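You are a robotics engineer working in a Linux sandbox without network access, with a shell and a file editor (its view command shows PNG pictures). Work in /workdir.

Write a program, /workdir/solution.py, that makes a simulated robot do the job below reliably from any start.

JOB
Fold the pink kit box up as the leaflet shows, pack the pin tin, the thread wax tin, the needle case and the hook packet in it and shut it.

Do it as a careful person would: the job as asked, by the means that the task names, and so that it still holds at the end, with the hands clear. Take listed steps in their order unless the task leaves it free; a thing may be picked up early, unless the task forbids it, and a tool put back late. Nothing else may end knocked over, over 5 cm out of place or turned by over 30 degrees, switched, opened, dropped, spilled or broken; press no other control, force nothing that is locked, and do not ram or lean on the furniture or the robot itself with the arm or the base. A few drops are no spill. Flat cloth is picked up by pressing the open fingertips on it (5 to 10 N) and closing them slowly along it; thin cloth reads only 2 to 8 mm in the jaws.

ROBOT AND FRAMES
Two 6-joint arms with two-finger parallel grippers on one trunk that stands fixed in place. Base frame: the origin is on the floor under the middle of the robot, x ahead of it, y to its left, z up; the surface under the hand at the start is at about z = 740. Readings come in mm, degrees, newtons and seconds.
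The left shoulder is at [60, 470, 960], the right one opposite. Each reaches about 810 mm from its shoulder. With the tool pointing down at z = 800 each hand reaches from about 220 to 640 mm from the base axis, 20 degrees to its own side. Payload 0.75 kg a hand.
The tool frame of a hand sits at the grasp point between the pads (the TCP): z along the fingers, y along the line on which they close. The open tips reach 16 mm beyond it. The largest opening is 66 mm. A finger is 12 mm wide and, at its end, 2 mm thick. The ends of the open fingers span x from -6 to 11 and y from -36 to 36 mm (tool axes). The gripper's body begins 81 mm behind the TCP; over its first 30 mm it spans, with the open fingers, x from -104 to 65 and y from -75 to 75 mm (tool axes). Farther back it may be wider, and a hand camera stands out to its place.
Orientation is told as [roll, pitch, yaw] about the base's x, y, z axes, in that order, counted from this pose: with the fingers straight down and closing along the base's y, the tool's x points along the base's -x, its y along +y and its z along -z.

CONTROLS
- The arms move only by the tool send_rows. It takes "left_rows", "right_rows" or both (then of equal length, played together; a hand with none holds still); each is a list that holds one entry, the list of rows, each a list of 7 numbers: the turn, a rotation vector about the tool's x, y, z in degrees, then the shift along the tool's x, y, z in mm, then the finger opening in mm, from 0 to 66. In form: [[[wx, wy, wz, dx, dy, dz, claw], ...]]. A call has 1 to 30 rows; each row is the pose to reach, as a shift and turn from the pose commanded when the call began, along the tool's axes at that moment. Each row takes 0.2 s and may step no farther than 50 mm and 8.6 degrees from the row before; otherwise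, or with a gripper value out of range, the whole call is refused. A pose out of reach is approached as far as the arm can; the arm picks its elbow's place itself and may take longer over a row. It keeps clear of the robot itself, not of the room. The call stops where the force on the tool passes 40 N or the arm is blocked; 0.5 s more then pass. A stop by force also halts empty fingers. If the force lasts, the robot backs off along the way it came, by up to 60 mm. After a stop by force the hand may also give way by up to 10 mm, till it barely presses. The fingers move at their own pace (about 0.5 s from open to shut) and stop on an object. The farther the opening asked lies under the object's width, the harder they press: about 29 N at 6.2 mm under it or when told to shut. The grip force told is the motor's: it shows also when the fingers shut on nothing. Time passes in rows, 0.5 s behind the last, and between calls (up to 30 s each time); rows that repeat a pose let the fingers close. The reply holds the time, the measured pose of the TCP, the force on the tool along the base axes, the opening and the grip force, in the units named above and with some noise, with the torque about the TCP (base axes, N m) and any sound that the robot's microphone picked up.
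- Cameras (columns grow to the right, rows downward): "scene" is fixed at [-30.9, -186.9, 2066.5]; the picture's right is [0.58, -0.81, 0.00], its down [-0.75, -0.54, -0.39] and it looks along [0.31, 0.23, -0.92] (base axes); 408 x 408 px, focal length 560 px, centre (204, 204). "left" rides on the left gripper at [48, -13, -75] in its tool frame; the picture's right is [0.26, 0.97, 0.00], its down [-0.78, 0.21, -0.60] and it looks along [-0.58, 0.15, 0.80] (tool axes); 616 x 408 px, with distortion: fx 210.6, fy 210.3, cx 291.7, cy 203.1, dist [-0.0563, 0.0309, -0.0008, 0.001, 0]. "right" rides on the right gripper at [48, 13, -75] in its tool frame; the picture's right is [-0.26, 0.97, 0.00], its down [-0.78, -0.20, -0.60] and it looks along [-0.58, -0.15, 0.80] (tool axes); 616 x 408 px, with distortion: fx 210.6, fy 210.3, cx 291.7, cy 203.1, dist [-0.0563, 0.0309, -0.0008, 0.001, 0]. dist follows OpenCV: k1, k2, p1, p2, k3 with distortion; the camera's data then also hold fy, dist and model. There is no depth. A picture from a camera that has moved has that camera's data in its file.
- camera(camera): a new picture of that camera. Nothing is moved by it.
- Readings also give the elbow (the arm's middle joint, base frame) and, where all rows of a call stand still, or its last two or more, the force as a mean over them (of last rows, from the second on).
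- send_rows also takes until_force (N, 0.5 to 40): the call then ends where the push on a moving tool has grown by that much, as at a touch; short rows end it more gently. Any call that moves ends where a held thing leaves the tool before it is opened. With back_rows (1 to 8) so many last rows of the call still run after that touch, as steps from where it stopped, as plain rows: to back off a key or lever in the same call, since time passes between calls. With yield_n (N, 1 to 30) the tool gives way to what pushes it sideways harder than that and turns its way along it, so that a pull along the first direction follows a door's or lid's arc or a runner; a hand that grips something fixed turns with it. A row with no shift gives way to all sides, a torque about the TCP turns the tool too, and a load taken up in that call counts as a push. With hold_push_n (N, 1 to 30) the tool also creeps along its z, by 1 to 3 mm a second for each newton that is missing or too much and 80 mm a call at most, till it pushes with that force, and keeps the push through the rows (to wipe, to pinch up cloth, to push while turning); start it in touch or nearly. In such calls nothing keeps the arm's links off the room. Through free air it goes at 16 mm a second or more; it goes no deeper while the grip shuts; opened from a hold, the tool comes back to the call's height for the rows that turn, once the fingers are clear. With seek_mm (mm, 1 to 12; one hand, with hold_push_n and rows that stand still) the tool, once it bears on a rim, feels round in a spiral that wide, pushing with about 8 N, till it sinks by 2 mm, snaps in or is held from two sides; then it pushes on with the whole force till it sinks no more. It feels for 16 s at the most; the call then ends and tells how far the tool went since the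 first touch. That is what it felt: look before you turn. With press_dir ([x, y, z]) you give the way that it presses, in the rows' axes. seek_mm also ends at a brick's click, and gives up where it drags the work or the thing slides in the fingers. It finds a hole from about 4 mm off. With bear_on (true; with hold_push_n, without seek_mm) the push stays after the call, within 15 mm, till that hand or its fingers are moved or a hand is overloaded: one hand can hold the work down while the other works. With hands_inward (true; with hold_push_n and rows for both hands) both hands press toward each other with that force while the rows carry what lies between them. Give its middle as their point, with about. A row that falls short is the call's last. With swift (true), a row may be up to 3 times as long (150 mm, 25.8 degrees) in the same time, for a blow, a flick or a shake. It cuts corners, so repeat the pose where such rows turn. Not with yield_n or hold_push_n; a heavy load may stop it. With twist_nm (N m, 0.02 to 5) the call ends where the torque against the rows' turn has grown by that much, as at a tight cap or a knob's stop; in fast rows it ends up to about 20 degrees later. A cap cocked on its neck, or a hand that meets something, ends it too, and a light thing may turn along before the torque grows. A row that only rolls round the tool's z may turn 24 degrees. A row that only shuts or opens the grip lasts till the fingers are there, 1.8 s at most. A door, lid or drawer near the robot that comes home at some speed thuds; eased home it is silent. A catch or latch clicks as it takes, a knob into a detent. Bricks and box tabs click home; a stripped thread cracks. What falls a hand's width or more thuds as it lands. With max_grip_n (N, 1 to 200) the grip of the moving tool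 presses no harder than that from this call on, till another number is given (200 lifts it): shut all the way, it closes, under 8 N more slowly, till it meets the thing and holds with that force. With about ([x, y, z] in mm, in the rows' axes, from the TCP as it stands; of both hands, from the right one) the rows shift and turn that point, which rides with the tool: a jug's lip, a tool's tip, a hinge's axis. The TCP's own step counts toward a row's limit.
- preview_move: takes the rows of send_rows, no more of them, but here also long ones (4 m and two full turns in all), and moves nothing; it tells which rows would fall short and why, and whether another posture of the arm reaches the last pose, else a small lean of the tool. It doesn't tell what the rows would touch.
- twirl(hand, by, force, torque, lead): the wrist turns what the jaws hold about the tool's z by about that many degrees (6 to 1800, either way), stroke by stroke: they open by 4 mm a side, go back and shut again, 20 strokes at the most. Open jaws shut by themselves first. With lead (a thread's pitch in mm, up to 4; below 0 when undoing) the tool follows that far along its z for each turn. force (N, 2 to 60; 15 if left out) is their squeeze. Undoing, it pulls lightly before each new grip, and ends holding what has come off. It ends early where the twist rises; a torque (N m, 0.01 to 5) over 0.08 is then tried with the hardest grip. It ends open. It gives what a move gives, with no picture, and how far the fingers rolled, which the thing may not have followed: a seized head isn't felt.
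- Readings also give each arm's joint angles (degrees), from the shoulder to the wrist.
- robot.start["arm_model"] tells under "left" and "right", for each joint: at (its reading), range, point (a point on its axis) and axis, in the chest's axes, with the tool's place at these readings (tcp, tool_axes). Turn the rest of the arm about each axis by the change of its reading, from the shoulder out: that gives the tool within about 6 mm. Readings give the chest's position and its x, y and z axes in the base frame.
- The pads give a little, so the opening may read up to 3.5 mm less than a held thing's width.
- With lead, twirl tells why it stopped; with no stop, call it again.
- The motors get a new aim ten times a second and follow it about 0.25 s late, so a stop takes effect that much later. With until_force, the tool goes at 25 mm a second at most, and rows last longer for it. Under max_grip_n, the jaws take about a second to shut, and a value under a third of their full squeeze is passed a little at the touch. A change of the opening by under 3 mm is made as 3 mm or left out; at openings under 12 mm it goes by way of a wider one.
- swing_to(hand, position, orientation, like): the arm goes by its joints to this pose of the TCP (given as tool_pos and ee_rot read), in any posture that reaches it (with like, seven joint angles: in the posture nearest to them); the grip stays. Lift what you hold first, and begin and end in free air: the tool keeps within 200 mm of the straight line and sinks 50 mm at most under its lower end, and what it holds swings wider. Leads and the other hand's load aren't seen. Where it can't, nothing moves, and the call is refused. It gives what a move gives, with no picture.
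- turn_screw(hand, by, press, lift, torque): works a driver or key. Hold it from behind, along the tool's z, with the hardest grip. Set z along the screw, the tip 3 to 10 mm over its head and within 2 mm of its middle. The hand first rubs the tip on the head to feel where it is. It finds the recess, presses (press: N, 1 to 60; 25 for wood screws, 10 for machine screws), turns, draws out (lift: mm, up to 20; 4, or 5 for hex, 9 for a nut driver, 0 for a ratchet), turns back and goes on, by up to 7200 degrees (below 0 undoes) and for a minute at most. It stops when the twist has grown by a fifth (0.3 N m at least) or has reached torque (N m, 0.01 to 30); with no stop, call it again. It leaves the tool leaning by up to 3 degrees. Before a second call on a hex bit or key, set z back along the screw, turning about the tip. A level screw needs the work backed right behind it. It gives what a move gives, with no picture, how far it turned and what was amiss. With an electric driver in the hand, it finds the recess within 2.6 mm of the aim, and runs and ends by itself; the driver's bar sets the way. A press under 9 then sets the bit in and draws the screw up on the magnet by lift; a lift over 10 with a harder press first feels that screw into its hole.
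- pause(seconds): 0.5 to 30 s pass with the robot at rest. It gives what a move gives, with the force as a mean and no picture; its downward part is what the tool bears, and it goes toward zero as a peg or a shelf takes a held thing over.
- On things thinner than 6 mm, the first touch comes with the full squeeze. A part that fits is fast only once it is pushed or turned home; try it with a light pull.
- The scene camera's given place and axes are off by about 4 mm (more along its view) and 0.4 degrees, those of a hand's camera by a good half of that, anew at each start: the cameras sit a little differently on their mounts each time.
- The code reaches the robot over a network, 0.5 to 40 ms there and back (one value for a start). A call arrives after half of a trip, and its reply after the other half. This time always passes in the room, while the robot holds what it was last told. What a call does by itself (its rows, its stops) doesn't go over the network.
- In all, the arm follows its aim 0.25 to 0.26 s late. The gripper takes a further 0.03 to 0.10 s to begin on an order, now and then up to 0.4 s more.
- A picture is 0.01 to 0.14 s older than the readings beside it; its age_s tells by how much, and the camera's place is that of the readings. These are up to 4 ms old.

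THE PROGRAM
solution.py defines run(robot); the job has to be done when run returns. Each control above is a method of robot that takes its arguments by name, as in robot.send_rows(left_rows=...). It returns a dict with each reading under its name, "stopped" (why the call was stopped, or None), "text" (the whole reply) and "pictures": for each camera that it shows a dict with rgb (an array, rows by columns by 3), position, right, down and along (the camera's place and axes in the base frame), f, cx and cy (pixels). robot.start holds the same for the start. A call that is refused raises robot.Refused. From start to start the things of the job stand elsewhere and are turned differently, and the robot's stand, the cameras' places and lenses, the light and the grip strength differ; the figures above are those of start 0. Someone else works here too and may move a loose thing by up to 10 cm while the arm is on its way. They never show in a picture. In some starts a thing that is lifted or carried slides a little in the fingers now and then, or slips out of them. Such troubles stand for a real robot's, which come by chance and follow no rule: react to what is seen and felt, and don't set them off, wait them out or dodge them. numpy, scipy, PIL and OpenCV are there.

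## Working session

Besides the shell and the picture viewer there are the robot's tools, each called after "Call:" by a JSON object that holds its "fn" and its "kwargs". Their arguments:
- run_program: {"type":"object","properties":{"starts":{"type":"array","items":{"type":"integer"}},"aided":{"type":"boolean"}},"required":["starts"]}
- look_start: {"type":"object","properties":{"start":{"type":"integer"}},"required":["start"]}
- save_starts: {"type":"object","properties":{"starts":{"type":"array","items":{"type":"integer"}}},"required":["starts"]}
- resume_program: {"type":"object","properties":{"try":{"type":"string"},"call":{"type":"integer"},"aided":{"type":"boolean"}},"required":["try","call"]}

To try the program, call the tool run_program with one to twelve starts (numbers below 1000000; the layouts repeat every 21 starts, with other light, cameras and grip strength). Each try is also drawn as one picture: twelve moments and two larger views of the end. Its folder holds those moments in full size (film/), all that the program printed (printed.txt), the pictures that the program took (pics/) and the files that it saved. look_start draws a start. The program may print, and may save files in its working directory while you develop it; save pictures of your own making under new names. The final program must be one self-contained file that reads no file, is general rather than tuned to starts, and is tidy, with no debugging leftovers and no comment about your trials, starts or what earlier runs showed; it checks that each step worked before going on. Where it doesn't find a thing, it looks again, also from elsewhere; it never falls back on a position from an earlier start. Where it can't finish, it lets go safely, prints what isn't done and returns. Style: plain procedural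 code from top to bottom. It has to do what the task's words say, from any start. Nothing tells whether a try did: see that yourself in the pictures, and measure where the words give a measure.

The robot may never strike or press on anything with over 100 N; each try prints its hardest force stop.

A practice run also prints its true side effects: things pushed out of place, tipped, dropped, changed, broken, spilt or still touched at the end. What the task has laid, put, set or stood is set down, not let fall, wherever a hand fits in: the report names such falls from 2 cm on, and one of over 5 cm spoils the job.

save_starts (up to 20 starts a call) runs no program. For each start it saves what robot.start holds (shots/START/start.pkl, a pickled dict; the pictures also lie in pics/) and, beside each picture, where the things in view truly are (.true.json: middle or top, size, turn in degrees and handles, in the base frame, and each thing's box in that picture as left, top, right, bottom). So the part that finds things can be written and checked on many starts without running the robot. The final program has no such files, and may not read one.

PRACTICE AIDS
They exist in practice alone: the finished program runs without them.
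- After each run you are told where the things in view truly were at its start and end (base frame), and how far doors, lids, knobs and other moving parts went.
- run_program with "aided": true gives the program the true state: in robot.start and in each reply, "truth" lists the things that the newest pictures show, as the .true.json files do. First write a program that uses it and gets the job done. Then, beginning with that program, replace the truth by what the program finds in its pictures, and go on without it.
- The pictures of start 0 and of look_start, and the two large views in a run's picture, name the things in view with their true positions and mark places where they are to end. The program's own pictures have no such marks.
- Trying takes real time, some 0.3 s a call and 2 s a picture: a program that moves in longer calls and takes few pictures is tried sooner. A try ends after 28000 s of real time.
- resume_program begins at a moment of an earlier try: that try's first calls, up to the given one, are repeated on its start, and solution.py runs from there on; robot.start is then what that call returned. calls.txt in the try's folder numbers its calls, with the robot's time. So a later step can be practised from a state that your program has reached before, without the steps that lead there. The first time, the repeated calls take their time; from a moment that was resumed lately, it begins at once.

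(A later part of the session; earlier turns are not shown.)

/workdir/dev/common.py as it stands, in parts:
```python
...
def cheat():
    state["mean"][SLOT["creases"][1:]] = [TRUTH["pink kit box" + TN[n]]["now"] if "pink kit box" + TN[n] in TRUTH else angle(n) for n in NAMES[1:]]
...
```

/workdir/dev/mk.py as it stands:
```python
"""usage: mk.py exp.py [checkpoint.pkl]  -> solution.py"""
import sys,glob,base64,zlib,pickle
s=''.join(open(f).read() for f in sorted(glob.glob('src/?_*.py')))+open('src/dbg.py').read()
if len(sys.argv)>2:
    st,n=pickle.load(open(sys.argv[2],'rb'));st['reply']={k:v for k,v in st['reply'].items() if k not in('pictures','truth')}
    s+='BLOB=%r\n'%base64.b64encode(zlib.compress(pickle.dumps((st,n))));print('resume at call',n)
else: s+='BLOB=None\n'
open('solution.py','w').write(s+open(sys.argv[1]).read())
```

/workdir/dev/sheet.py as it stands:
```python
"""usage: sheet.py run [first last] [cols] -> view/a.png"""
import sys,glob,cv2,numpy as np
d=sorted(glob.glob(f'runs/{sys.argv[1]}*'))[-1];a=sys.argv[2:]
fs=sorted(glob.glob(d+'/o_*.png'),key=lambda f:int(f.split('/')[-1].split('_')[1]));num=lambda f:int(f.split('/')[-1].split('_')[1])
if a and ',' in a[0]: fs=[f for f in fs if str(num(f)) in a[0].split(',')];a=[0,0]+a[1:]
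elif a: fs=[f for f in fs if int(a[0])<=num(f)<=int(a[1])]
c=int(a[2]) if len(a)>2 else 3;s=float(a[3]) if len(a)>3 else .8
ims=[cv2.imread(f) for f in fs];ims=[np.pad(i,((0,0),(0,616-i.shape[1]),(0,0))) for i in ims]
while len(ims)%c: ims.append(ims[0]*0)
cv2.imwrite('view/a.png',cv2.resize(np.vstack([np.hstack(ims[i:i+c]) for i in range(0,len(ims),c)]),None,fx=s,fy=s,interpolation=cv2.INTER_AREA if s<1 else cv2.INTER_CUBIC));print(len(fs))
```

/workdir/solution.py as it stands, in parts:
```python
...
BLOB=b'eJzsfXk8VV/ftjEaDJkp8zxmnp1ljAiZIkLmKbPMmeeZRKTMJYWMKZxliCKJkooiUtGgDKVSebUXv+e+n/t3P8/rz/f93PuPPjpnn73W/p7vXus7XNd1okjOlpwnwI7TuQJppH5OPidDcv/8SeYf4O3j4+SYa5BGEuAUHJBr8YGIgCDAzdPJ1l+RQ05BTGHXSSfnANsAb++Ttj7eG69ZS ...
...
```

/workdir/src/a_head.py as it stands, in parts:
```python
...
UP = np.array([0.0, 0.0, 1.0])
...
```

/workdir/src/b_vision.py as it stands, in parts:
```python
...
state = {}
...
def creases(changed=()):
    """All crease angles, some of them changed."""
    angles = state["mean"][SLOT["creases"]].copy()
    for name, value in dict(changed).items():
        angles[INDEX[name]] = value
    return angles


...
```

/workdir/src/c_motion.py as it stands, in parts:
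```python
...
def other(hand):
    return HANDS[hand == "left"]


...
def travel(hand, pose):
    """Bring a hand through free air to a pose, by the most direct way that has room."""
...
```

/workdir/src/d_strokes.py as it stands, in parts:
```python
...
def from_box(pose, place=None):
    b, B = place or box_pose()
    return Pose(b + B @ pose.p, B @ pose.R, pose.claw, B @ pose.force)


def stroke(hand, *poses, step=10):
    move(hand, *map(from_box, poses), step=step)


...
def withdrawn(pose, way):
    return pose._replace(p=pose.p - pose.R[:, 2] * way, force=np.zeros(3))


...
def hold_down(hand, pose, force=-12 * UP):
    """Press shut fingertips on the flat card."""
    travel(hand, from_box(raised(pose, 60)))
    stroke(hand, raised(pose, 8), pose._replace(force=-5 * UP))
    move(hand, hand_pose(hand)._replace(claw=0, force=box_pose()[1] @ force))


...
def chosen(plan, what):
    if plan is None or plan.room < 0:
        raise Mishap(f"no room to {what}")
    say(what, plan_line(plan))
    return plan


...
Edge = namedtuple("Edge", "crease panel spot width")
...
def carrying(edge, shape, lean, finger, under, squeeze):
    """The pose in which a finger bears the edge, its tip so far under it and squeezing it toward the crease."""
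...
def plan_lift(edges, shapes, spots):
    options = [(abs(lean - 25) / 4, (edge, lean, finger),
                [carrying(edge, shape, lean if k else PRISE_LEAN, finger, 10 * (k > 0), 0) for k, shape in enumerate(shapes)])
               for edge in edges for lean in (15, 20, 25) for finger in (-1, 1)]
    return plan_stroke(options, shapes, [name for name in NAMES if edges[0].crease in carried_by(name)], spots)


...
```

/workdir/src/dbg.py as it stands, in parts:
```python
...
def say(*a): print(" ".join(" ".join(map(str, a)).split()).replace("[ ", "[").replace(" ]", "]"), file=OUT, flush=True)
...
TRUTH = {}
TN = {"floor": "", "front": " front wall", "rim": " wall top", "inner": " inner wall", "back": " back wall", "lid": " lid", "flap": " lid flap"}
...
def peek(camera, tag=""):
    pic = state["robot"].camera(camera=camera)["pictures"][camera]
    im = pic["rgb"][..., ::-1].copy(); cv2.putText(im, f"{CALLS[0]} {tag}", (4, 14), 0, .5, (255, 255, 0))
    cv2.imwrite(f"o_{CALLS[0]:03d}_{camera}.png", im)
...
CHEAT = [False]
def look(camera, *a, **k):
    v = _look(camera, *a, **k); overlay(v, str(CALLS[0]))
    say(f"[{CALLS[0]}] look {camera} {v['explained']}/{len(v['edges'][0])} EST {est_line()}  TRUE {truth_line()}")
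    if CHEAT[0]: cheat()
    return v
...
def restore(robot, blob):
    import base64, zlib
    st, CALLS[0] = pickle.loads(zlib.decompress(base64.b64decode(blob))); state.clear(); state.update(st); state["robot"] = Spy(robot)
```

Call:
{"fn": "resume_program", "kwargs": {"try": "018_start9", "call": 38, "aided": true}}

```text
start 9: the program crashed; ended at 137 s after 30 calls; force stops 0; side effects: none; picture: runs/022_start9/film.png
truly, at the start (base frame, mm): pink kit box middle [448.0, -71.0, 741.0], turned 0.0 degrees; pin tin middle [528.0, 374.0, 757.0], turned -88.0 degrees; pink kit box inside top [448.0, -69.0, 743.0], turned 0.0 degrees; thread wax tin middle [532.0, 294.0, 757.0], turned -88.0 degrees; needle case middle [455.0, 331.0, 757.0], turned -84.0 degrees; hook packet middle [382.0, 328.0, 757.0], turned -93.0 degrees; notions board middle [460.0, 331.0, 744.0], turned -88.0 degrees; pink kit box left side middle [328.0, -71.0, 741.0], turned to 0.0 degrees (shut 90.0, open 0.0); pink kit box left back ear middle [328.0, 25.0, 741.0], turned to 0.0 degrees (shut 90.0, open 0.0); pink kit box lid flap middle [449.0, 201.0, 741.0], turned to 0.0 degrees (shut 90.0, open 0.0); pink kit box left lid wing middle [339.0, 119.0, 741.0], turned to 0.0 degrees (shut 90.0, open 0.0); pink kit box left front ear middle [328.0, -168.0, 741.0], turned to -0.0 degrees (shut 90.0, open 0.0); pink kit box back wall middle [449.0, 25.0, 741.0], turned to -0.0 degrees (shut 90.0, open 0.0); pink kit box lid middle [449.0, 115.0, 741.0], turned to 0.0 degrees (shut 90.0, open 0.0); pink kit box front wall middle [448.0, -167.0, 741.0], turned to -0.0 degrees (shut 90.0, open 0.0); pink kit box wall top middle [448.0, -194.0, 741.0], turned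 to -0.0 degrees (shut 90.0, open 0.0)
truly, at the end (base frame, mm): pink kit box middle [453.0, -110.0, 742.0], turned -2.0 degrees; pin tin middle [528.0, 374.0, 757.0], turned -88.0 degrees; pink kit box inside top [453.0, -109.0, 743.0], turned -2.0 degrees; thread wax tin middle [532.0, 294.0, 757.0], turned -88.0 degrees; needle case middle [455.0, 331.0, 757.0], turned -84.0 degrees; hook packet middle [382.0, 328.0, 757.0], turned -93.0 degrees; pink kit box left side middle [339.0, -107.0, 758.0], turned to 43.4 degrees (shut 90.0, open 0.0); pink kit box left front ear middle [337.0, -204.0, 758.0], turned to 0.0 degrees (shut 90.0, open 0.0); pink kit box left back ear middle [342.0, -12.0, 758.0], turned to 0.0 degrees (shut 90.0, open 0.0); pink kit box front wall middle [450.0, -206.0, 742.0], turned to 0.0 degrees (shut 90.0, open 0.0); pink kit box wall top middle [450.0, -233.0, 742.0], turned to -0.0 degrees (shut 90.0, open 0.0); pink kit box back wall middle [456.0, -15.0, 742.0], turned to -0.0 degrees (shut 90.0, open 0.0); pink kit box inner wall middle [449.0, -260.0, 742.0], turned to -0.0 degrees (shut 90.0, open 0.0); pink kit box left lid wing middle [349.0, 82.0, 742.0], turned to 0.1 degrees (shut 90.0, open 0.0); pink kit box lid middle [459.0, 76.0, 742.0], turned to -0.0 degrees (shut 90.0, open 0.0); pink kit box right side middle [574.0, -114.0, 742.0], turned to 0.1 degrees (shut 90.0, open 0.0)
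truly, parts that move: pink kit box left side turns from 90 (shut) to 0 (open) degrees: 0 at the start, 0 to 89.8 on the way, 43.4 at the end; pink kit box left back ear turns from 90 (shut) to 0 (open) degrees: 0 at the start, 0 to 0 on the way, 0 at the end; pink kit box lid flap turns from 90 (shut) to 0 (open) degrees: 0 at the start, 0 to 0 on the way, 0 at the end; pink kit box left lid wing turns from 90 (shut) to 0 (open) degrees: 0 at the start, 0 to 0.1 on the way, 0.1 at the end; pink kit box left front ear turns from 90 (shut) to 0 (open) degrees: -0 at the start, -0 to -0 on the way, 0 at the end; pink kit box back wall turns from 90 (shut) to 0 (open) degrees: -0 at the start, -0 to -0 on the way, -0 at the end; pink kit box lid turns from 90 (shut) to 0 (open) degrees: 0 at the start, 0 to 0 on the way, -0 at the end; pink kit box front wall turns from 90 (shut) to 0 (open) degrees: -0 at the start, -0 to -0 on the way, 0 at the end
Traceback (most recent call last):
  File "solution.py", line 1128, in run
    twist_side(-1, vec(355, -160, -10)); checkpoint("t1")
    ~~~~~~~~~~^^^^^^^^^^^^^^^^^^^^^^^^^
  File "solution.py", line 1119, in twist_side
    take_hold(h, name, grip); tell(h, "pinch"); peek(h); a = angle(name)
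    ~~~~~~~~~^^^^^^^^^^^^^^^
  File "solution.py", line 978, in take_hold
    raise Mishap("the fingers missed the card")
<run_path>.Mishap: the fingers missed the card
```

```bash
cd /workdir; cut -c1-220 runs/022*/dbg.txt
```

```text
lift side PLAN 9/14 r (Edge(crease=('side', -1), panel=('side', -1), spot=(-144.4, 40), width=136.6), 25, 1) hold [70 40] l45
[43] look right 529/546 EST [441.3 -114.5 -2.2] TRUE (451,-113,1,-2)
[45] push 8.0 r tip[-143.8 37.5 -1.6] err[-2.1 -1.7 -1.5] q[61 40 91 -15 42 -19] F29 w56.8 g5.8 (451,-113,1,-2)
[46] push 9.5 r tip[-143.5 37.5 -1.6] err[-1.8 -1.7 -1.4] q[61 40 91 -15 42 -19] F25 w56.8 g6.6 (451,-113,1,-2)
[47] prised r tip[-140.2 38.1 15.5] err[-6.9 -1. -8.7] q[61 38 90 -14 45 -20] F18 w57.1 g7.4 (452,-112,1,-2) ssi-=21
[49] look right 533/547 EST [441.5 -113.4 -2.7] ssi-=4 TRUE (452,-112,1,-2) ssi-=4
[51] push 9.5 r tip[-143.1 36.2 -1.3] err[-1.6 -3. -4.8] q[62 40 91 -15 42 -18] F24 w56.6 g5.5 (452,-112,1,-2) ssi-=4
[52] push 11.0 r tip[-143. 36.4 -1.2] err[-1.3 -2.9 -4.7] q[61 40 91 -15 42 -18] F21 w57.1 g7.1 (452,-112,1,-2) ssi-=4
[53] push 12.5 r tip[-142.8 36.6 -1.2] err[-0.9 -2.7 -4.6] q[62 40 91 -15 42 -18] F24 w57.4 g7.7 (452,-111,1,-2) ssi-=4
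[54] prised r tip[-137.4 38.1 16.1] err[-4.3 -1.2 -7.9] q[61 39 89 -14 45 -19] F19 w57.1 g7.5 (453,-110,1,-2) ssi-=26
[56] look right 521/535 EST [442.6 -112.1 -2.7] ssi-=7 TRUE (453,-111,1,-2) ssi-=8
[58] carried r tip[-97.8 40.2 35.9] err[-1.5 0.4 -1.8] q[62 37 90 -32 43 -5] F15 w55.4 g2.4 (453,-111,1,-2) ssi-=90
[61] look right 434/527 EST [442.7 -111.9 -2.5] ssi-=75 TRUE (453,-111,1,-2) ssi-=44
CHECKPOINT s1 at call 64
pinch side PLAN 12/12 r ((-116, 0), (np.float64(1.0), np.float64(0.0)), -1)
[65] right hand out of reach, approached as far as the arm can: row 14 (row 14: the arm would meet the robot's body; short by 4.0 mm and 1.0 degrees)
[66] look right 325/361 EST [441.6 -111.9 -2.6] ssi-=44 TRUE (453,-110,2,-2) ssi-=43
[67] right hand out of reach, approached as far as the arm can: row 1 (row 1: the arm would meet the robot's body; short by 20.0 mm and 4.0 degrees)
```

```bash
cd /workdir; python3 dev/sheet.py 022 56 66 2 0.9; tail -12 runs/022*/calls.txt | cut -c1-200
```

```text
4
57 112.3 s send_rows
58 117.3 s send_rows
59 117.3 s camera
60 120.0 s send_rows
61 120.0 s camera
62 123.9 s send_rows
63 126.2 s send_rows
64 131.2 s send_rows
65 135.1 s send_rows
66 135.1 s camera
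67 135.9 s send_rows
68 137.0 s send_rows
```

View /workdir/view/a.png

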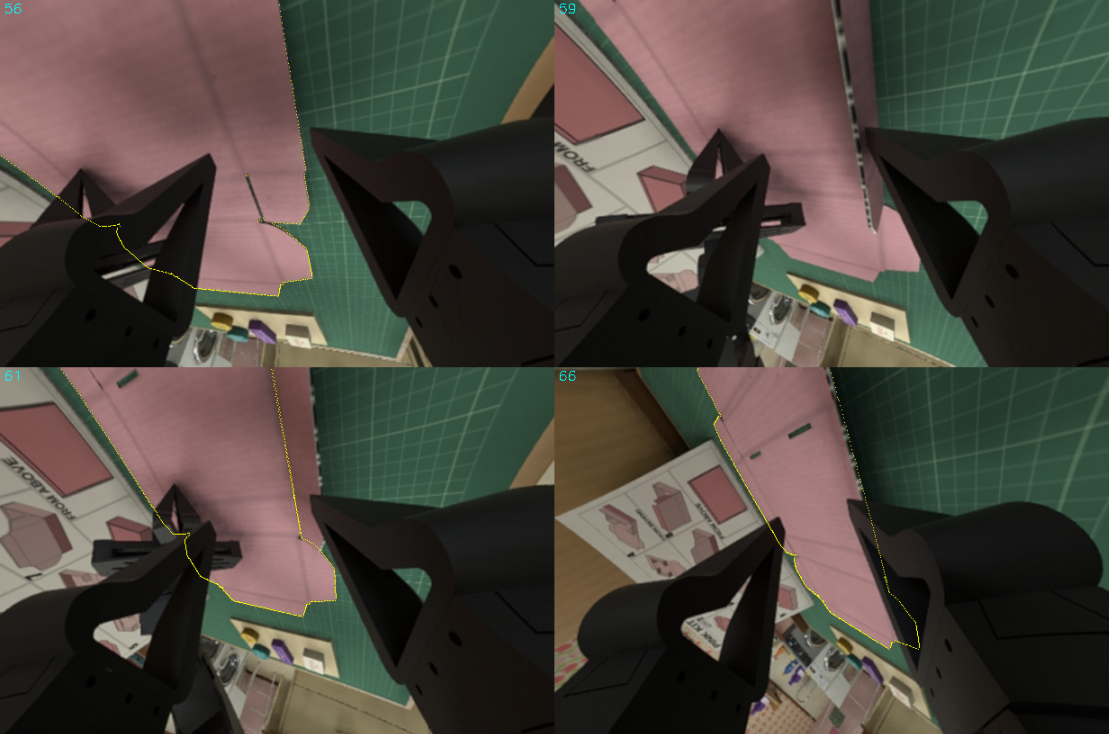

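```bash
cd /workdir; grep -h -o "TRUE.*" runs/01[0-6]*/dbg.txt | grep = | cut -c1-90 | uniq | tail -40
cat dev/common.py > dev/e.py; cat >> dev/e.py <<'E'
def run(robot):
    restore(robot, BLOB); CHEAT[0] = True; s = -1; name = ("side", s); look("scene")
    e = Edge(name, name, (s * 144.4, 0), 136.6)
    plan = chosen(plan_lift([e], [creases({name: a}) for a in (44, 90, 130)], [(70, 0), (70, 60), (70, -60), (0, 150)]), "lift side")
    h, (e, lean, f) = plan.hand, plan.choice
    hold_down(other(h), plan.hold)
    P = lambda a: carrying(e, creases({name: a}), lean, f, 11, 0)
    travel(h, from_box(withdrawn(P(25)._replace(force=np.zeros(3)), 50))); look(h); stroke(h, P(25))
    def now(): return TRUTH["pink kit box" + TN[name]]["now"]
    def g(): return state["reply"][h + "_grip_force"]
    for top, wait in ((70, 0), (90, 0), (90, 10), (110, 0), (110, 10), (130, 0), (145, 0)):
        stroke(h, *[P(a) for a in range(30, top + 1, 5)]); L = [f"top {top} wait {wait}: {now()} g{g()}"]
        if wait: state["reply"] = state["robot"].pause(seconds=wait); L.append(f"{now()} g{g()}")
        for a in range(top - 15, 24, -15):
            stroke(h, *[P(b)._replace(force=np.zeros(3)) for b in (a + 10, a + 5, a)]); L.append(f"{a}>{now()} g{g()}"); cheat()
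            if now() > a + 8: break
        state["reply"] = state["robot"].pause(seconds=5); L.append(f"later {now()}"); cheat()
        stroke(h, *[P(b)._replace(force=np.zeros(3)) for b in range(a, 29, -5)] or [P(30)])
        say(*L)
E
python3 dev/mk.py dev/e.py runs/022_start9/cp_s1.pkl
```

```text
TRUE [454.0, -67.0, 741.0] 3.0 t0 ssi-=1
TRUE [455.0, -66.0, 741.0] 4.0 t0 ssi-=2
TRUE [456.0, -66.0, 741.0] 4.0 t0 ssi-=4
TRUE [456.0, -65.0, 741.0] 5.0 t0 ssi-=10
TRUE [456.0, -65.0, 741.0] 5.0 t0 ssi-=11
TRUE [449.0, -71.0, 741.0] 0.0 t0 front=3 rim=5 inner=4
TRUE [449.0, -71.0, 741.0] 0.0 t0 front=8 rim=19 inner=15
TRUE [449.0, -71.0, 741.0] 0.0 t0 rim=4 inner=-1
TRUE [449.0, -71.0, 741.0] 0.0 t0 front=9 rim=11 inner=6
TRUE [449.0, -71.0, 741.0] 0.0 t0 front=21 rim=13 inner=7
TRUE [449.0, -71.0, 741.0] 0.0 t0 front=4 rim=5
TRUE [449.0, -71.0, 741.0] 0.0 t0 front=8 rim=6 inner=1
TRUE [449.0, -71.0, 741.0] 0.0 t0 front=13 rim=8 inner=3
TRUE [449.0, -71.0, 741.0] 0.0 t0 front=21 rim=11 inner=5
TRUE [449.0, -71.0, 741.0] 0.0 t0 front=5 rim=5 inner=1
TRUE [449.0, -71.0, 741.0] 0.0 t0 front=6 rim=5 inner=1
TRUE [449.0, -71.0, 741.0] 0.0 t0 front=12 rim=7 inner=2
TRUE [449.0, -71.0, 741.0] 0.0 t0 front=21 rim=10 inner=5
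TRUE [449.0, -71.0, 741.0] 0.0 t0 front=5 rim=5 inner=1
resume at call 64
```

Call:
{"fn": "resume_program", "kwargs": {"try": "022_start9", "call": 64, "aided": true}}

```text
start 9: the program ran to its end; ended at 273 s after 60 calls; force stops 0; side effects: kitbox lid is still touched; picture: runs/023_start9/film.png
truly, at the start (base frame, mm): pink kit box middle [448.0, -71.0, 741.0], turned 0.0 degrees; pin tin middle [528.0, 374.0, 757.0], turned -88.0 degrees; pink kit box inside top [448.0, -69.0, 743.0], turned 0.0 degrees; thread wax tin middle [532.0, 294.0, 757.0], turned -88.0 degrees; needle case middle [455.0, 331.0, 757.0], turned -84.0 degrees; hook packet middle [382.0, 328.0, 757.0], turned -93.0 degrees; notions board middle [460.0, 331.0, 744.0], turned -88.0 degrees; pink kit box left side middle [328.0, -71.0, 741.0], turned to 0.0 degrees (shut 90.0, open 0.0); pink kit box left back ear middle [328.0, 25.0, 741.0], turned to 0.0 degrees (shut 90.0, open 0.0); pink kit box lid flap middle [449.0, 201.0, 741.0], turned to 0.0 degrees (shut 90.0, open 0.0); pink kit box left lid wing middle [339.0, 119.0, 741.0], turned to 0.0 degrees (shut 90.0, open 0.0); pink kit box left front ear middle [328.0, -168.0, 741.0], turned to -0.0 degrees (shut 90.0, open 0.0); pink kit box back wall middle [449.0, 25.0, 741.0], turned to -0.0 degrees (shut 90.0, open 0.0); pink kit box lid middle [449.0, 115.0, 741.0], turned to 0.0 degrees (shut 90.0, open 0.0); pink kit box front wall middle [448.0, -167.0, 741.0], turned to -0.0 degrees (shut 90.0, open 0.0); pink kit box wall top middle [448.0, -194.0, 741.0], turned to -0.0 degrees (shut 90.0, open 0.0)
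truly, at the end (base frame, mm): pink kit box middle [454.0, -110.0, 742.0], turned -1.0 degrees; pin tin middle [528.0, 374.0, 757.0], turned -88.0 degrees; pink kit box inside top [454.0, -108.0, 743.0], turned -1.0 degrees; thread wax tin middle [532.0, 294.0, 757.0], turned -88.0 degrees; needle case middle [455.0, 331.0, 757.0], turned -84.0 degrees; hook packet middle [382.0, 328.0, 757.0], turned -93.0 degrees; pink kit box left side middle [352.0, -107.0, 765.0], turned to 74.6 degrees (shut 90.0, open 0.0); pink kit box lid middle [459.0, 76.0, 741.0], turned to 0.0 degrees (shut 90.0, open 0.0); pink kit box back wall middle [457.0, -14.0, 741.0], turned to -0.0 degrees (shut 90.0, open 0.0); pink kit box left back ear middle [354.0, -12.0, 764.0], turned to -1.0 degrees (shut 90.0, open 0.0); pink kit box left front ear middle [349.0, -205.0, 765.0], turned to -1.1 degrees (shut 90.0, open 0.0); pink kit box lid flap middle [461.0, 162.0, 742.0], turned to 0.0 degrees (shut 90.0, open 0.0); pink kit box left lid wing middle [349.0, 82.0, 742.0], turned to 0.1 degrees (shut 90.0, open 0.0); pink kit box right lid wing middle [569.0, 77.0, 742.0], turned to 0.1 degrees (shut 90.0, open 0.0); pink kit box right back ear middle [577.0, -18.0, 742.0], turned to 0.1 degrees (shut 90.0, open 0.0); pink kit box front wall middle [452.0, -206.0, 742.0], turned to 0.0 degrees (shut 90.0, open 0.0)
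truly, parts that move: pink kit box left side turns from 90 (shut) to 0 (open) degrees: 0 at the start, 0 to 138.6 on the way, 74.6 at the end; pink kit box left back ear turns from 90 (shut) to 0 (open) degrees: 0 at the start, -2.9 to 0 on the way, -1 at the end; pink kit box lid flap turns from 90 (shut) to 0 (open) degrees: 0 at the start, 0 to 0 on the way, 0 at the end; pink kit box left lid wing turns from 90 (shut) to 0 (open) degrees: 0 at the start, 0 to 0.1 on the way, 0.1 at the end; pink kit box left front ear turns from 90 (shut) to 0 (open) degrees: -0 at the start, -2.9 to -0 on the way, -1.1 at the end; pink kit box back wall turns from 90 (shut) to 0 (open) degrees: -0 at the start, -0.2 to -0 on the way, -0 at the end; pink kit box lid turns from 90 (shut) to 0 (open) degrees: 0 at the start, 0 to 1.4 on the way, 0 at the end; pink kit box front wall turns from 90 (shut) to 0 (open) degrees: -0 at the start, -0 to 0.1 on the way, 0 at the end
```

```bash
cd /workdir; cut -c1-260 runs/023*/dbg.txt
```

```text
[65] look scene 555/557 EST [444. -112.9 -2.3] ssi-=45 TRUE (453,-110,2,-2) ssi-=43
lift side PLAN 21/25 r (Edge(crease=('side', -1), panel=('side', -1), spot=(-144.4, 0), width=136.6), 25, 1) hold [0 150] l15
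[70] look right 473/575 EST [443.9 -112.7 -2.3] ssi-=44 TRUE (454,-111,2,-2) ssi-=43
top 70 wait 0: 68.7 g1.2 55>53.2 g0.2 40>43.5 g0.0 25>43.5 g0.1 later 43.5
top 90 wait 0: 88.0 g2.0 75>70.4 g0.2 60>56.7 g0.3 45>46.3 g0.1 30>45.0 g0.0 later 45.0
top 90 wait 10: 90.0 g1.4 93.0 g1.5 75>70.3 g0.6 60>57.7 g0.0 45>53.6 g0.1 later 53.6
top 110 wait 0: 109.2 g1.8 95>91.3 g0.8 80>76.7 g0.7 65>63.0 g0.1 50>57.1 g0.1 35>57.1 g0.1 later 57.1
top 110 wait 10: 108.3 g1.6 111.6 g1.1 95>90.6 g0.3 80>77.9 g0.9 65>65.2 g0.1 50>65.2 g0.1 later 65.2
top 130 wait 0: 127.2 g0.5 115>111.8 g0.2 100>96.6 g0.5 85>83.7 g0.0 70>69.2 g0.0 55>68.9 g0.1 later 68.9
top 145 wait 0: 138.6 g0.9 130>130.0 g0.0 115>112.9 g0.2 100>96.5 g1.0 85>82.5 g0.1 70>74.6 g0.1 55>74.6 g0.1 later 74.6
```

```bash
cd /workdir
cat dev/common.py > dev/e.py; cat >> dev/e.py <<'E'
def run(robot):
    restore(robot, BLOB); CHEAT[0] = True; s = -1; name = ("side", s); look("scene")
    e = Edge(name, name, (s * 144.4, 0), 136.6)
    plan = chosen(plan_lift([e], [creases({name: a}) for a in (44, 90, 130)], [(70, 0), (70, 60), (70, -60), (0, 150)]), "lift side")
    h, (e, lean, f) = plan.hand, plan.choice
    hold_down(other(h), plan.hold)
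    Z = np.zeros(3)
    P = lambda a: carrying(e, creases({name: a}), lean, f, 11, 0)._replace(force=Z)
    travel(h, from_box(withdrawn(P(25), 50))); look(h); stroke(h, P(25))
    def now(): return TRUTH["pink kit box" + TN[name]]["now"]
    def g(): return state["reply"][h + "_grip_force"]
    def wait(t):
        while t > 0: state["reply"] = state["robot"].pause(seconds=min(t, 30)); t -= 30
    for top, t in ((100, 0), (100, 5), (100, 10), (100, 20), (100, 30), (100, 60)):
        stroke(h, *[P(a) for a in range(30, top + 1, 10)], step=15); L = [f"top {top} wait {t}: {now()} g{g()}"]
        wait(t); L.append(f"{now()} g{g()}")
        stroke(h, *[P(a) for a in range(top, 29, -10)], step=15); L.append(f"rest {now()}"); say(*L)
    wait(60); say("after 60 s free", now()); cheat()
    for top, t in ((150, 0), (165, 0), (178, 0), (178, 5), (178, 20)):
        stroke(h, *[P(a) for a in range(30, top + 1, 10)], P(top), P(top)._replace(force=-4 * UP), step=15); L = [f"top {top} wait {t}: {now()} g{g()}"]
        wait(t); L.append(f"{now()} g{g()}"); peek(h)
        stroke(h, *[P(a) for a in range(top, 29, -10)], step=15); L.append(f"rest {now()}"); say(*L)
    wait(30); say("after 30 s free", now()); cheat(); peek(h)
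E
python3 dev/mk.py dev/e.py runs/022_start9/cp_s1.pkl
```

```text
resume at call 64
```

Call:
{"fn": "resume_program", "kwargs": {"try": "022_start9", "call": 64, "aided": true}}

```text
start 9: the program crashed; ended at 377 s after 34 calls; force stops 1, the hardest at 40 N; side effects: kitbox lid is still touched; kitbox left side is still touched; picture: runs/024_start9/film.png
truly, at the start (base frame, mm): pink kit box middle [448.0, -71.0, 741.0], turned 0.0 degrees; pin tin middle [528.0, 374.0, 757.0], turned -88.0 degrees; pink kit box inside top [448.0, -69.0, 743.0], turned 0.0 degrees; thread wax tin middle [532.0, 294.0, 757.0], turned -88.0 degrees; needle case middle [455.0, 331.0, 757.0], turned -84.0 degrees; hook packet middle [382.0, 328.0, 757.0], turned -93.0 degrees; notions board middle [460.0, 331.0, 744.0], turned -88.0 degrees; pink kit box left side middle [328.0, -71.0, 741.0], turned to 0.0 degrees (shut 90.0, open 0.0); pink kit box left back ear middle [328.0, 25.0, 741.0], turned to 0.0 degrees (shut 90.0, open 0.0); pink kit box lid flap middle [449.0, 201.0, 741.0], turned to 0.0 degrees (shut 90.0, open 0.0); pink kit box left lid wing middle [339.0, 119.0, 741.0], turned to 0.0 degrees (shut 90.0, open 0.0); pink kit box left front ear middle [328.0, -168.0, 741.0], turned to -0.0 degrees (shut 90.0, open 0.0); pink kit box back wall middle [449.0, 25.0, 741.0], turned to -0.0 degrees (shut 90.0, open 0.0); pink kit box lid middle [449.0, 115.0, 741.0], turned to 0.0 degrees (shut 90.0, open 0.0); pink kit box front wall middle [448.0, -167.0, 741.0], turned to -0.0 degrees (shut 90.0, open 0.0); pink kit box wall top middle [448.0, -194.0, 741.0], turned to -0.0 degrees (shut 90.0, open 0.0)
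truly, at the end (base frame, mm): pink kit box middle [464.0, -104.0, 741.0], turned 1.0 degrees; pin tin middle [528.0, 374.0, 757.0], turned -88.0 degrees; pink kit box inside top [464.0, -102.0, 743.0], turned 1.0 degrees; thread wax tin middle [532.0, 294.0, 757.0], turned -88.0 degrees; needle case middle [455.0, 331.0, 757.0], turned -84.0 degrees; hook packet middle [382.0, 328.0, 757.0], turned -93.0 degrees; pink kit box lid middle [462.0, 82.0, 741.0], turned to -0.0 degrees (shut 90.0, open 0.0); pink kit box left side middle [386.0, -105.0, 757.0], turned to 141.0 degrees (shut 90.0, open 0.0); pink kit box back wall middle [463.0, -8.0, 741.0], turned to 0.0 degrees (shut 90.0, open 0.0); pink kit box left back ear middle [382.0, -10.0, 760.0], turned to -9.0 degrees (shut 90.0, open 0.0); pink kit box left front ear middle [384.0, -202.0, 760.0], turned to -8.9 degrees (shut 90.0, open 0.0); pink kit box lid flap middle [461.0, 168.0, 742.0], turned to 0.0 degrees (shut 90.0, open 0.0); pink kit box left lid wing middle [352.0, 84.0, 742.0], turned to 0.1 degrees (shut 90.0, open 0.0); pink kit box right lid wing middle [572.0, 86.0, 742.0], turned to 0.1 degrees (shut 90.0, open 0.0); pink kit box front wall middle [464.0, -200.0, 742.0], turned to 0.1 degrees (shut 90.0, open 0.0); pink kit box right back ear middle [583.0, -8.0, 742.0], turned to 0.5 degrees (shut 90.0, open 0.0)
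truly, parts that move: pink kit box left side turns from 90 (shut) to 0 (open) degrees: 0 at the start, 0 to 141.9 on the way, 141 at the end; pink kit box left back ear turns from 90 (shut) to 0 (open) degrees: 0 at the start, -9 to 0 on the way, -9 at the end; pink kit box lid flap turns from 90 (shut) to 0 (open) degrees: 0 at the start, 0 to 0 on the way, 0 at the end; pink kit box left lid wing turns from 90 (shut) to 0 (open) degrees: 0 at the start, 0 to 0.1 on the way, 0.1 at the end; pink kit box left front ear turns from 90 (shut) to 0 (open) degrees: -0 at the start, -8.9 to -0 on the way, -8.9 at the end; pink kit box back wall turns from 90 (shut) to 0 (open) degrees: -0 at the start, -0.1 to 0.4 on the way, 0 at the end; pink kit box lid turns from 90 (shut) to 0 (open) degrees: 0 at the start, 0 to 0.2 on the way, -0 at the end; pink kit box front wall turns from 90 (shut) to 0 (open) degrees: -0 at the start, -0 to 0.1 on the way, 0.1 at the end
Traceback (most recent call last):
  File "solution.py", line 1128, in run
    stroke(h, *[P(a) for a in range(30, top + 1, 10)], P(top), P(top)._replace(force=-4 * UP), step=15); L = [f"top {top} wait {t}: {now()} g{g()}"]
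    ~~~~~~^^^^^^^^^^^^^^^^^^^^^^^^^^^^^^^^^^^^^^^^^^^^^^^^^^^^^^^^^^^^^^^^^^^^^^^^^^^^^^^^^^^^^^^^^^^^^
  File "solution.py", line 778, in stroke
    move(hand, *map(from_box, poses), step=step)
    ~~~~^^^^^^^^^^^^^^^^^^^^^^^^^^^^^^^^^^^^^^^^
  File "solution.py", line 652, in move
    send({hand: line_track(hand, poses, step)}, **options)
    ~~~~^^^^^^^^^^^^^^^^^^^^^^^^^^^^^^^^^^^^^^^^^^^^^^^^^^
  File "solution.py", line 639, in send
    raise Mishap(state["reply"]["stopped"] or "the arm fell short")
<run_path>.Mishap: stopped in row 17 (right hand): the force on the tool passed its limit at 40 N (the readings are from after the stop); the commanded pose is now the measured one
```

```bash
cd /workdir; cut -c1-260 runs/024*/dbg.txt
```

```text
[65] look scene 556/558 EST [444. -112.9 -2.3] ssi-=45 TRUE (453,-110,2,-2) ssi-=43
lift side PLAN 21/25 r (Edge(crease=('side', -1), panel=('side', -1), spot=(-144.4, 0), width=136.6), 25, 1) hold [0 150] l15
[70] look right 464/567 EST [444. -112.7 -2.3] ssi-=44 TRUE (454,-111,2,-2) ssi-=43
top 100 wait 0: 91.0 g1.9 91.0 g1.9 rest 46.1
top 100 wait 5: 92.7 g1.4 94.6 g1.4 rest 53.8
top 100 wait 10: 92.0 g1.2 93.7 g1.5 rest 53.9
top 100 wait 20: 93.5 g0.6 96.9 g1.1 rest 56.4
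top 100 wait 30: 93.3 g1.9 96.4 g1.4 rest 56.4
top 100 wait 60: 92.8 g1.6 95.8 g0.6 rest 56.4
after 60 s free 56.4
top 150 wait 0: 139.8 g0.0 139.8 g0.0 rest 72.7
top 165 wait 0: 141.9 g0.0 141.9 g0.0 rest 78.3
[98] stopped in row 17 (right hand): the force on the tool passed its limit at 40 N (the readings are from after the stop); the commanded pose is now the measured one
```

```bash
cd /workdir; for d in runs/01[789]* runs/02*; do echo $d $(stat -c %y $d/solution.py | cut -c12-19) $(stat -c %y $d/film.png | cut -c12-19) $(ls -lt --time-style=full-iso $d | tail -1 | cut -c30-70) $(tail -1 $d/calls.txt); done; ls -l --time-style=full-iso runs/024*/ | head -20
```

```text
runs/017_start9 06:48:27 00:00:00 333 1970-01-01 00:00:00.000000000 +0000 f 157 229.9 s send_rows
runs/018_start9 07:04:44 00:00:00 588 1970-01-01 00:00:00.000000000 +0000 f 71 134.0 s send_rows
runs/019_start9 07:11:19 00:00:00 831 1970-01-01 00:00:00.000000000 +0000 f 184 274.8 s send_rows
runs/020_start9 07:22:54 00:00:00 31 1970-01-01 00:00:00.000000000 +0000 fi 70 124.1 s camera
runs/021_start9 07:26:11 00:00:00 888 1970-01-01 00:00:00.000000000 +0000 f 136 173.4 s send_rows
runs/022_start9 07:30:32 00:00:00 66 1970-01-01 00:00:00.000000000 +0000 fi 68 137.0 s send_rows
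runs/023_start9 07:33:19 00:00:00 232 1970-01-01 00:00:00.000000000 +0000 f 124 273.3 s send_rows
runs/024_start9 07:42:29 00:00:00 40 1970-01-01 00:00:00.000000000 +0000 fi 98 377.2 s send_rows
total 2208
-rw-r--r-- 1 agent agent   1902 1970-01-01 00:00:00.000000000 +0000 calls.txt
-rw-r--r-- 1 agent agent    858 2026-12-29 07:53:27.295056396 +0000 dbg.txt
drwxr-xr-x 2 agent agent   4096 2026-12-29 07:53:58.274255631 +0000 film
-rw-r--r-- 1 agent agent 997540 1970-01-01 00:00:00.000000000 +0000 film.png
-rw-r--r-- 1 agent agent 260364 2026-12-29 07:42:36.374286254 +0000 o_065_scene.png
-rw-r--r-- 1 agent agent 310998 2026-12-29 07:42:58.986285239 +0000 o_070_right.png
-rw-r--r-- 1 agent agent 289244 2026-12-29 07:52:47.834258794 +0000 o_093_right.png
-rw-r--r-- 1 agent agent 293312 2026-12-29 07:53:07.038257932 +0000 o_096_right.png
drwxr-xr-x 2 agent agent   4096 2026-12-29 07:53:07.009885730 +0000 pics
-rw-r--r-- 1 agent agent   1132 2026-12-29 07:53:27.298257022 +0000 printed.txt
-rw-r--r-- 1 agent agent  80611 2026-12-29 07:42:29.315256826 +0000 solution.py
```

```bash
cd /workdir; for d in runs/01[789]* runs/02*; do echo $d $(( $(stat -c %Y $d/dbg.txt) - $(stat -c %Y $d/solution.py) ))s $(head -1 $d/printed.txt | cut -c1-50); done; cd runs/017_start9; for f in o_003* o_024* o_030* o_088* o_154*; do n=$(echo $f | cut -c3-5 | sed 's/^0*//'); echo $f $(stat -c %y $f | cut -c12-19) $(grep "^$n " calls.txt); done;  cd ../023_start9; ls -l --time-style=full-iso o_* | cut -c40-; cd ../022_start9;  for f in o_*; do n=$(echo $f | cut -c3-5 | sed 's/^0*//'); echo $f $(stat -c %y $f | cut -c12-19) $(grep "^$n " calls.txt); done
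```

```text
runs/017_start9 470s
runs/018_start9 229s Traceback (most recent call last):
runs/019_start9 463s
runs/020_start9 111s Traceback (most recent call last):
runs/021_start9 159s
runs/022_start9 91s Traceback (most recent call last):
runs/023_start9 460s
runs/024_start9 658s Traceback (most recent call last):
o_003_scene.png 06:48:36 3 6.5 s camera
o_024_right.png 06:49:30 24 49.3 s camera
o_030_right.png 06:49:57 30 64.7 s camera
o_088_right.png 06:52:54 88 134.0 s camera
o_154_left.png 06:56:17 154 221.9 s camera
-29 07:35:03.134306609 +0000 o_065_scene.png
-29 07:35:26.926305540 +0000 o_070_right.png
o_043_right.png 07:30:58 43 93.6 s camera
o_049_right.png 07:31:12 49 101.8 s camera
o_056_right.png 07:31:28 56 110.5 s camera
o_059_right.png 07:31:40 59 117.3 s camera
o_061_right.png 07:31:45 61 120.0 s camera
o_066_right.png 07:32:02 66 135.1 s camera
```

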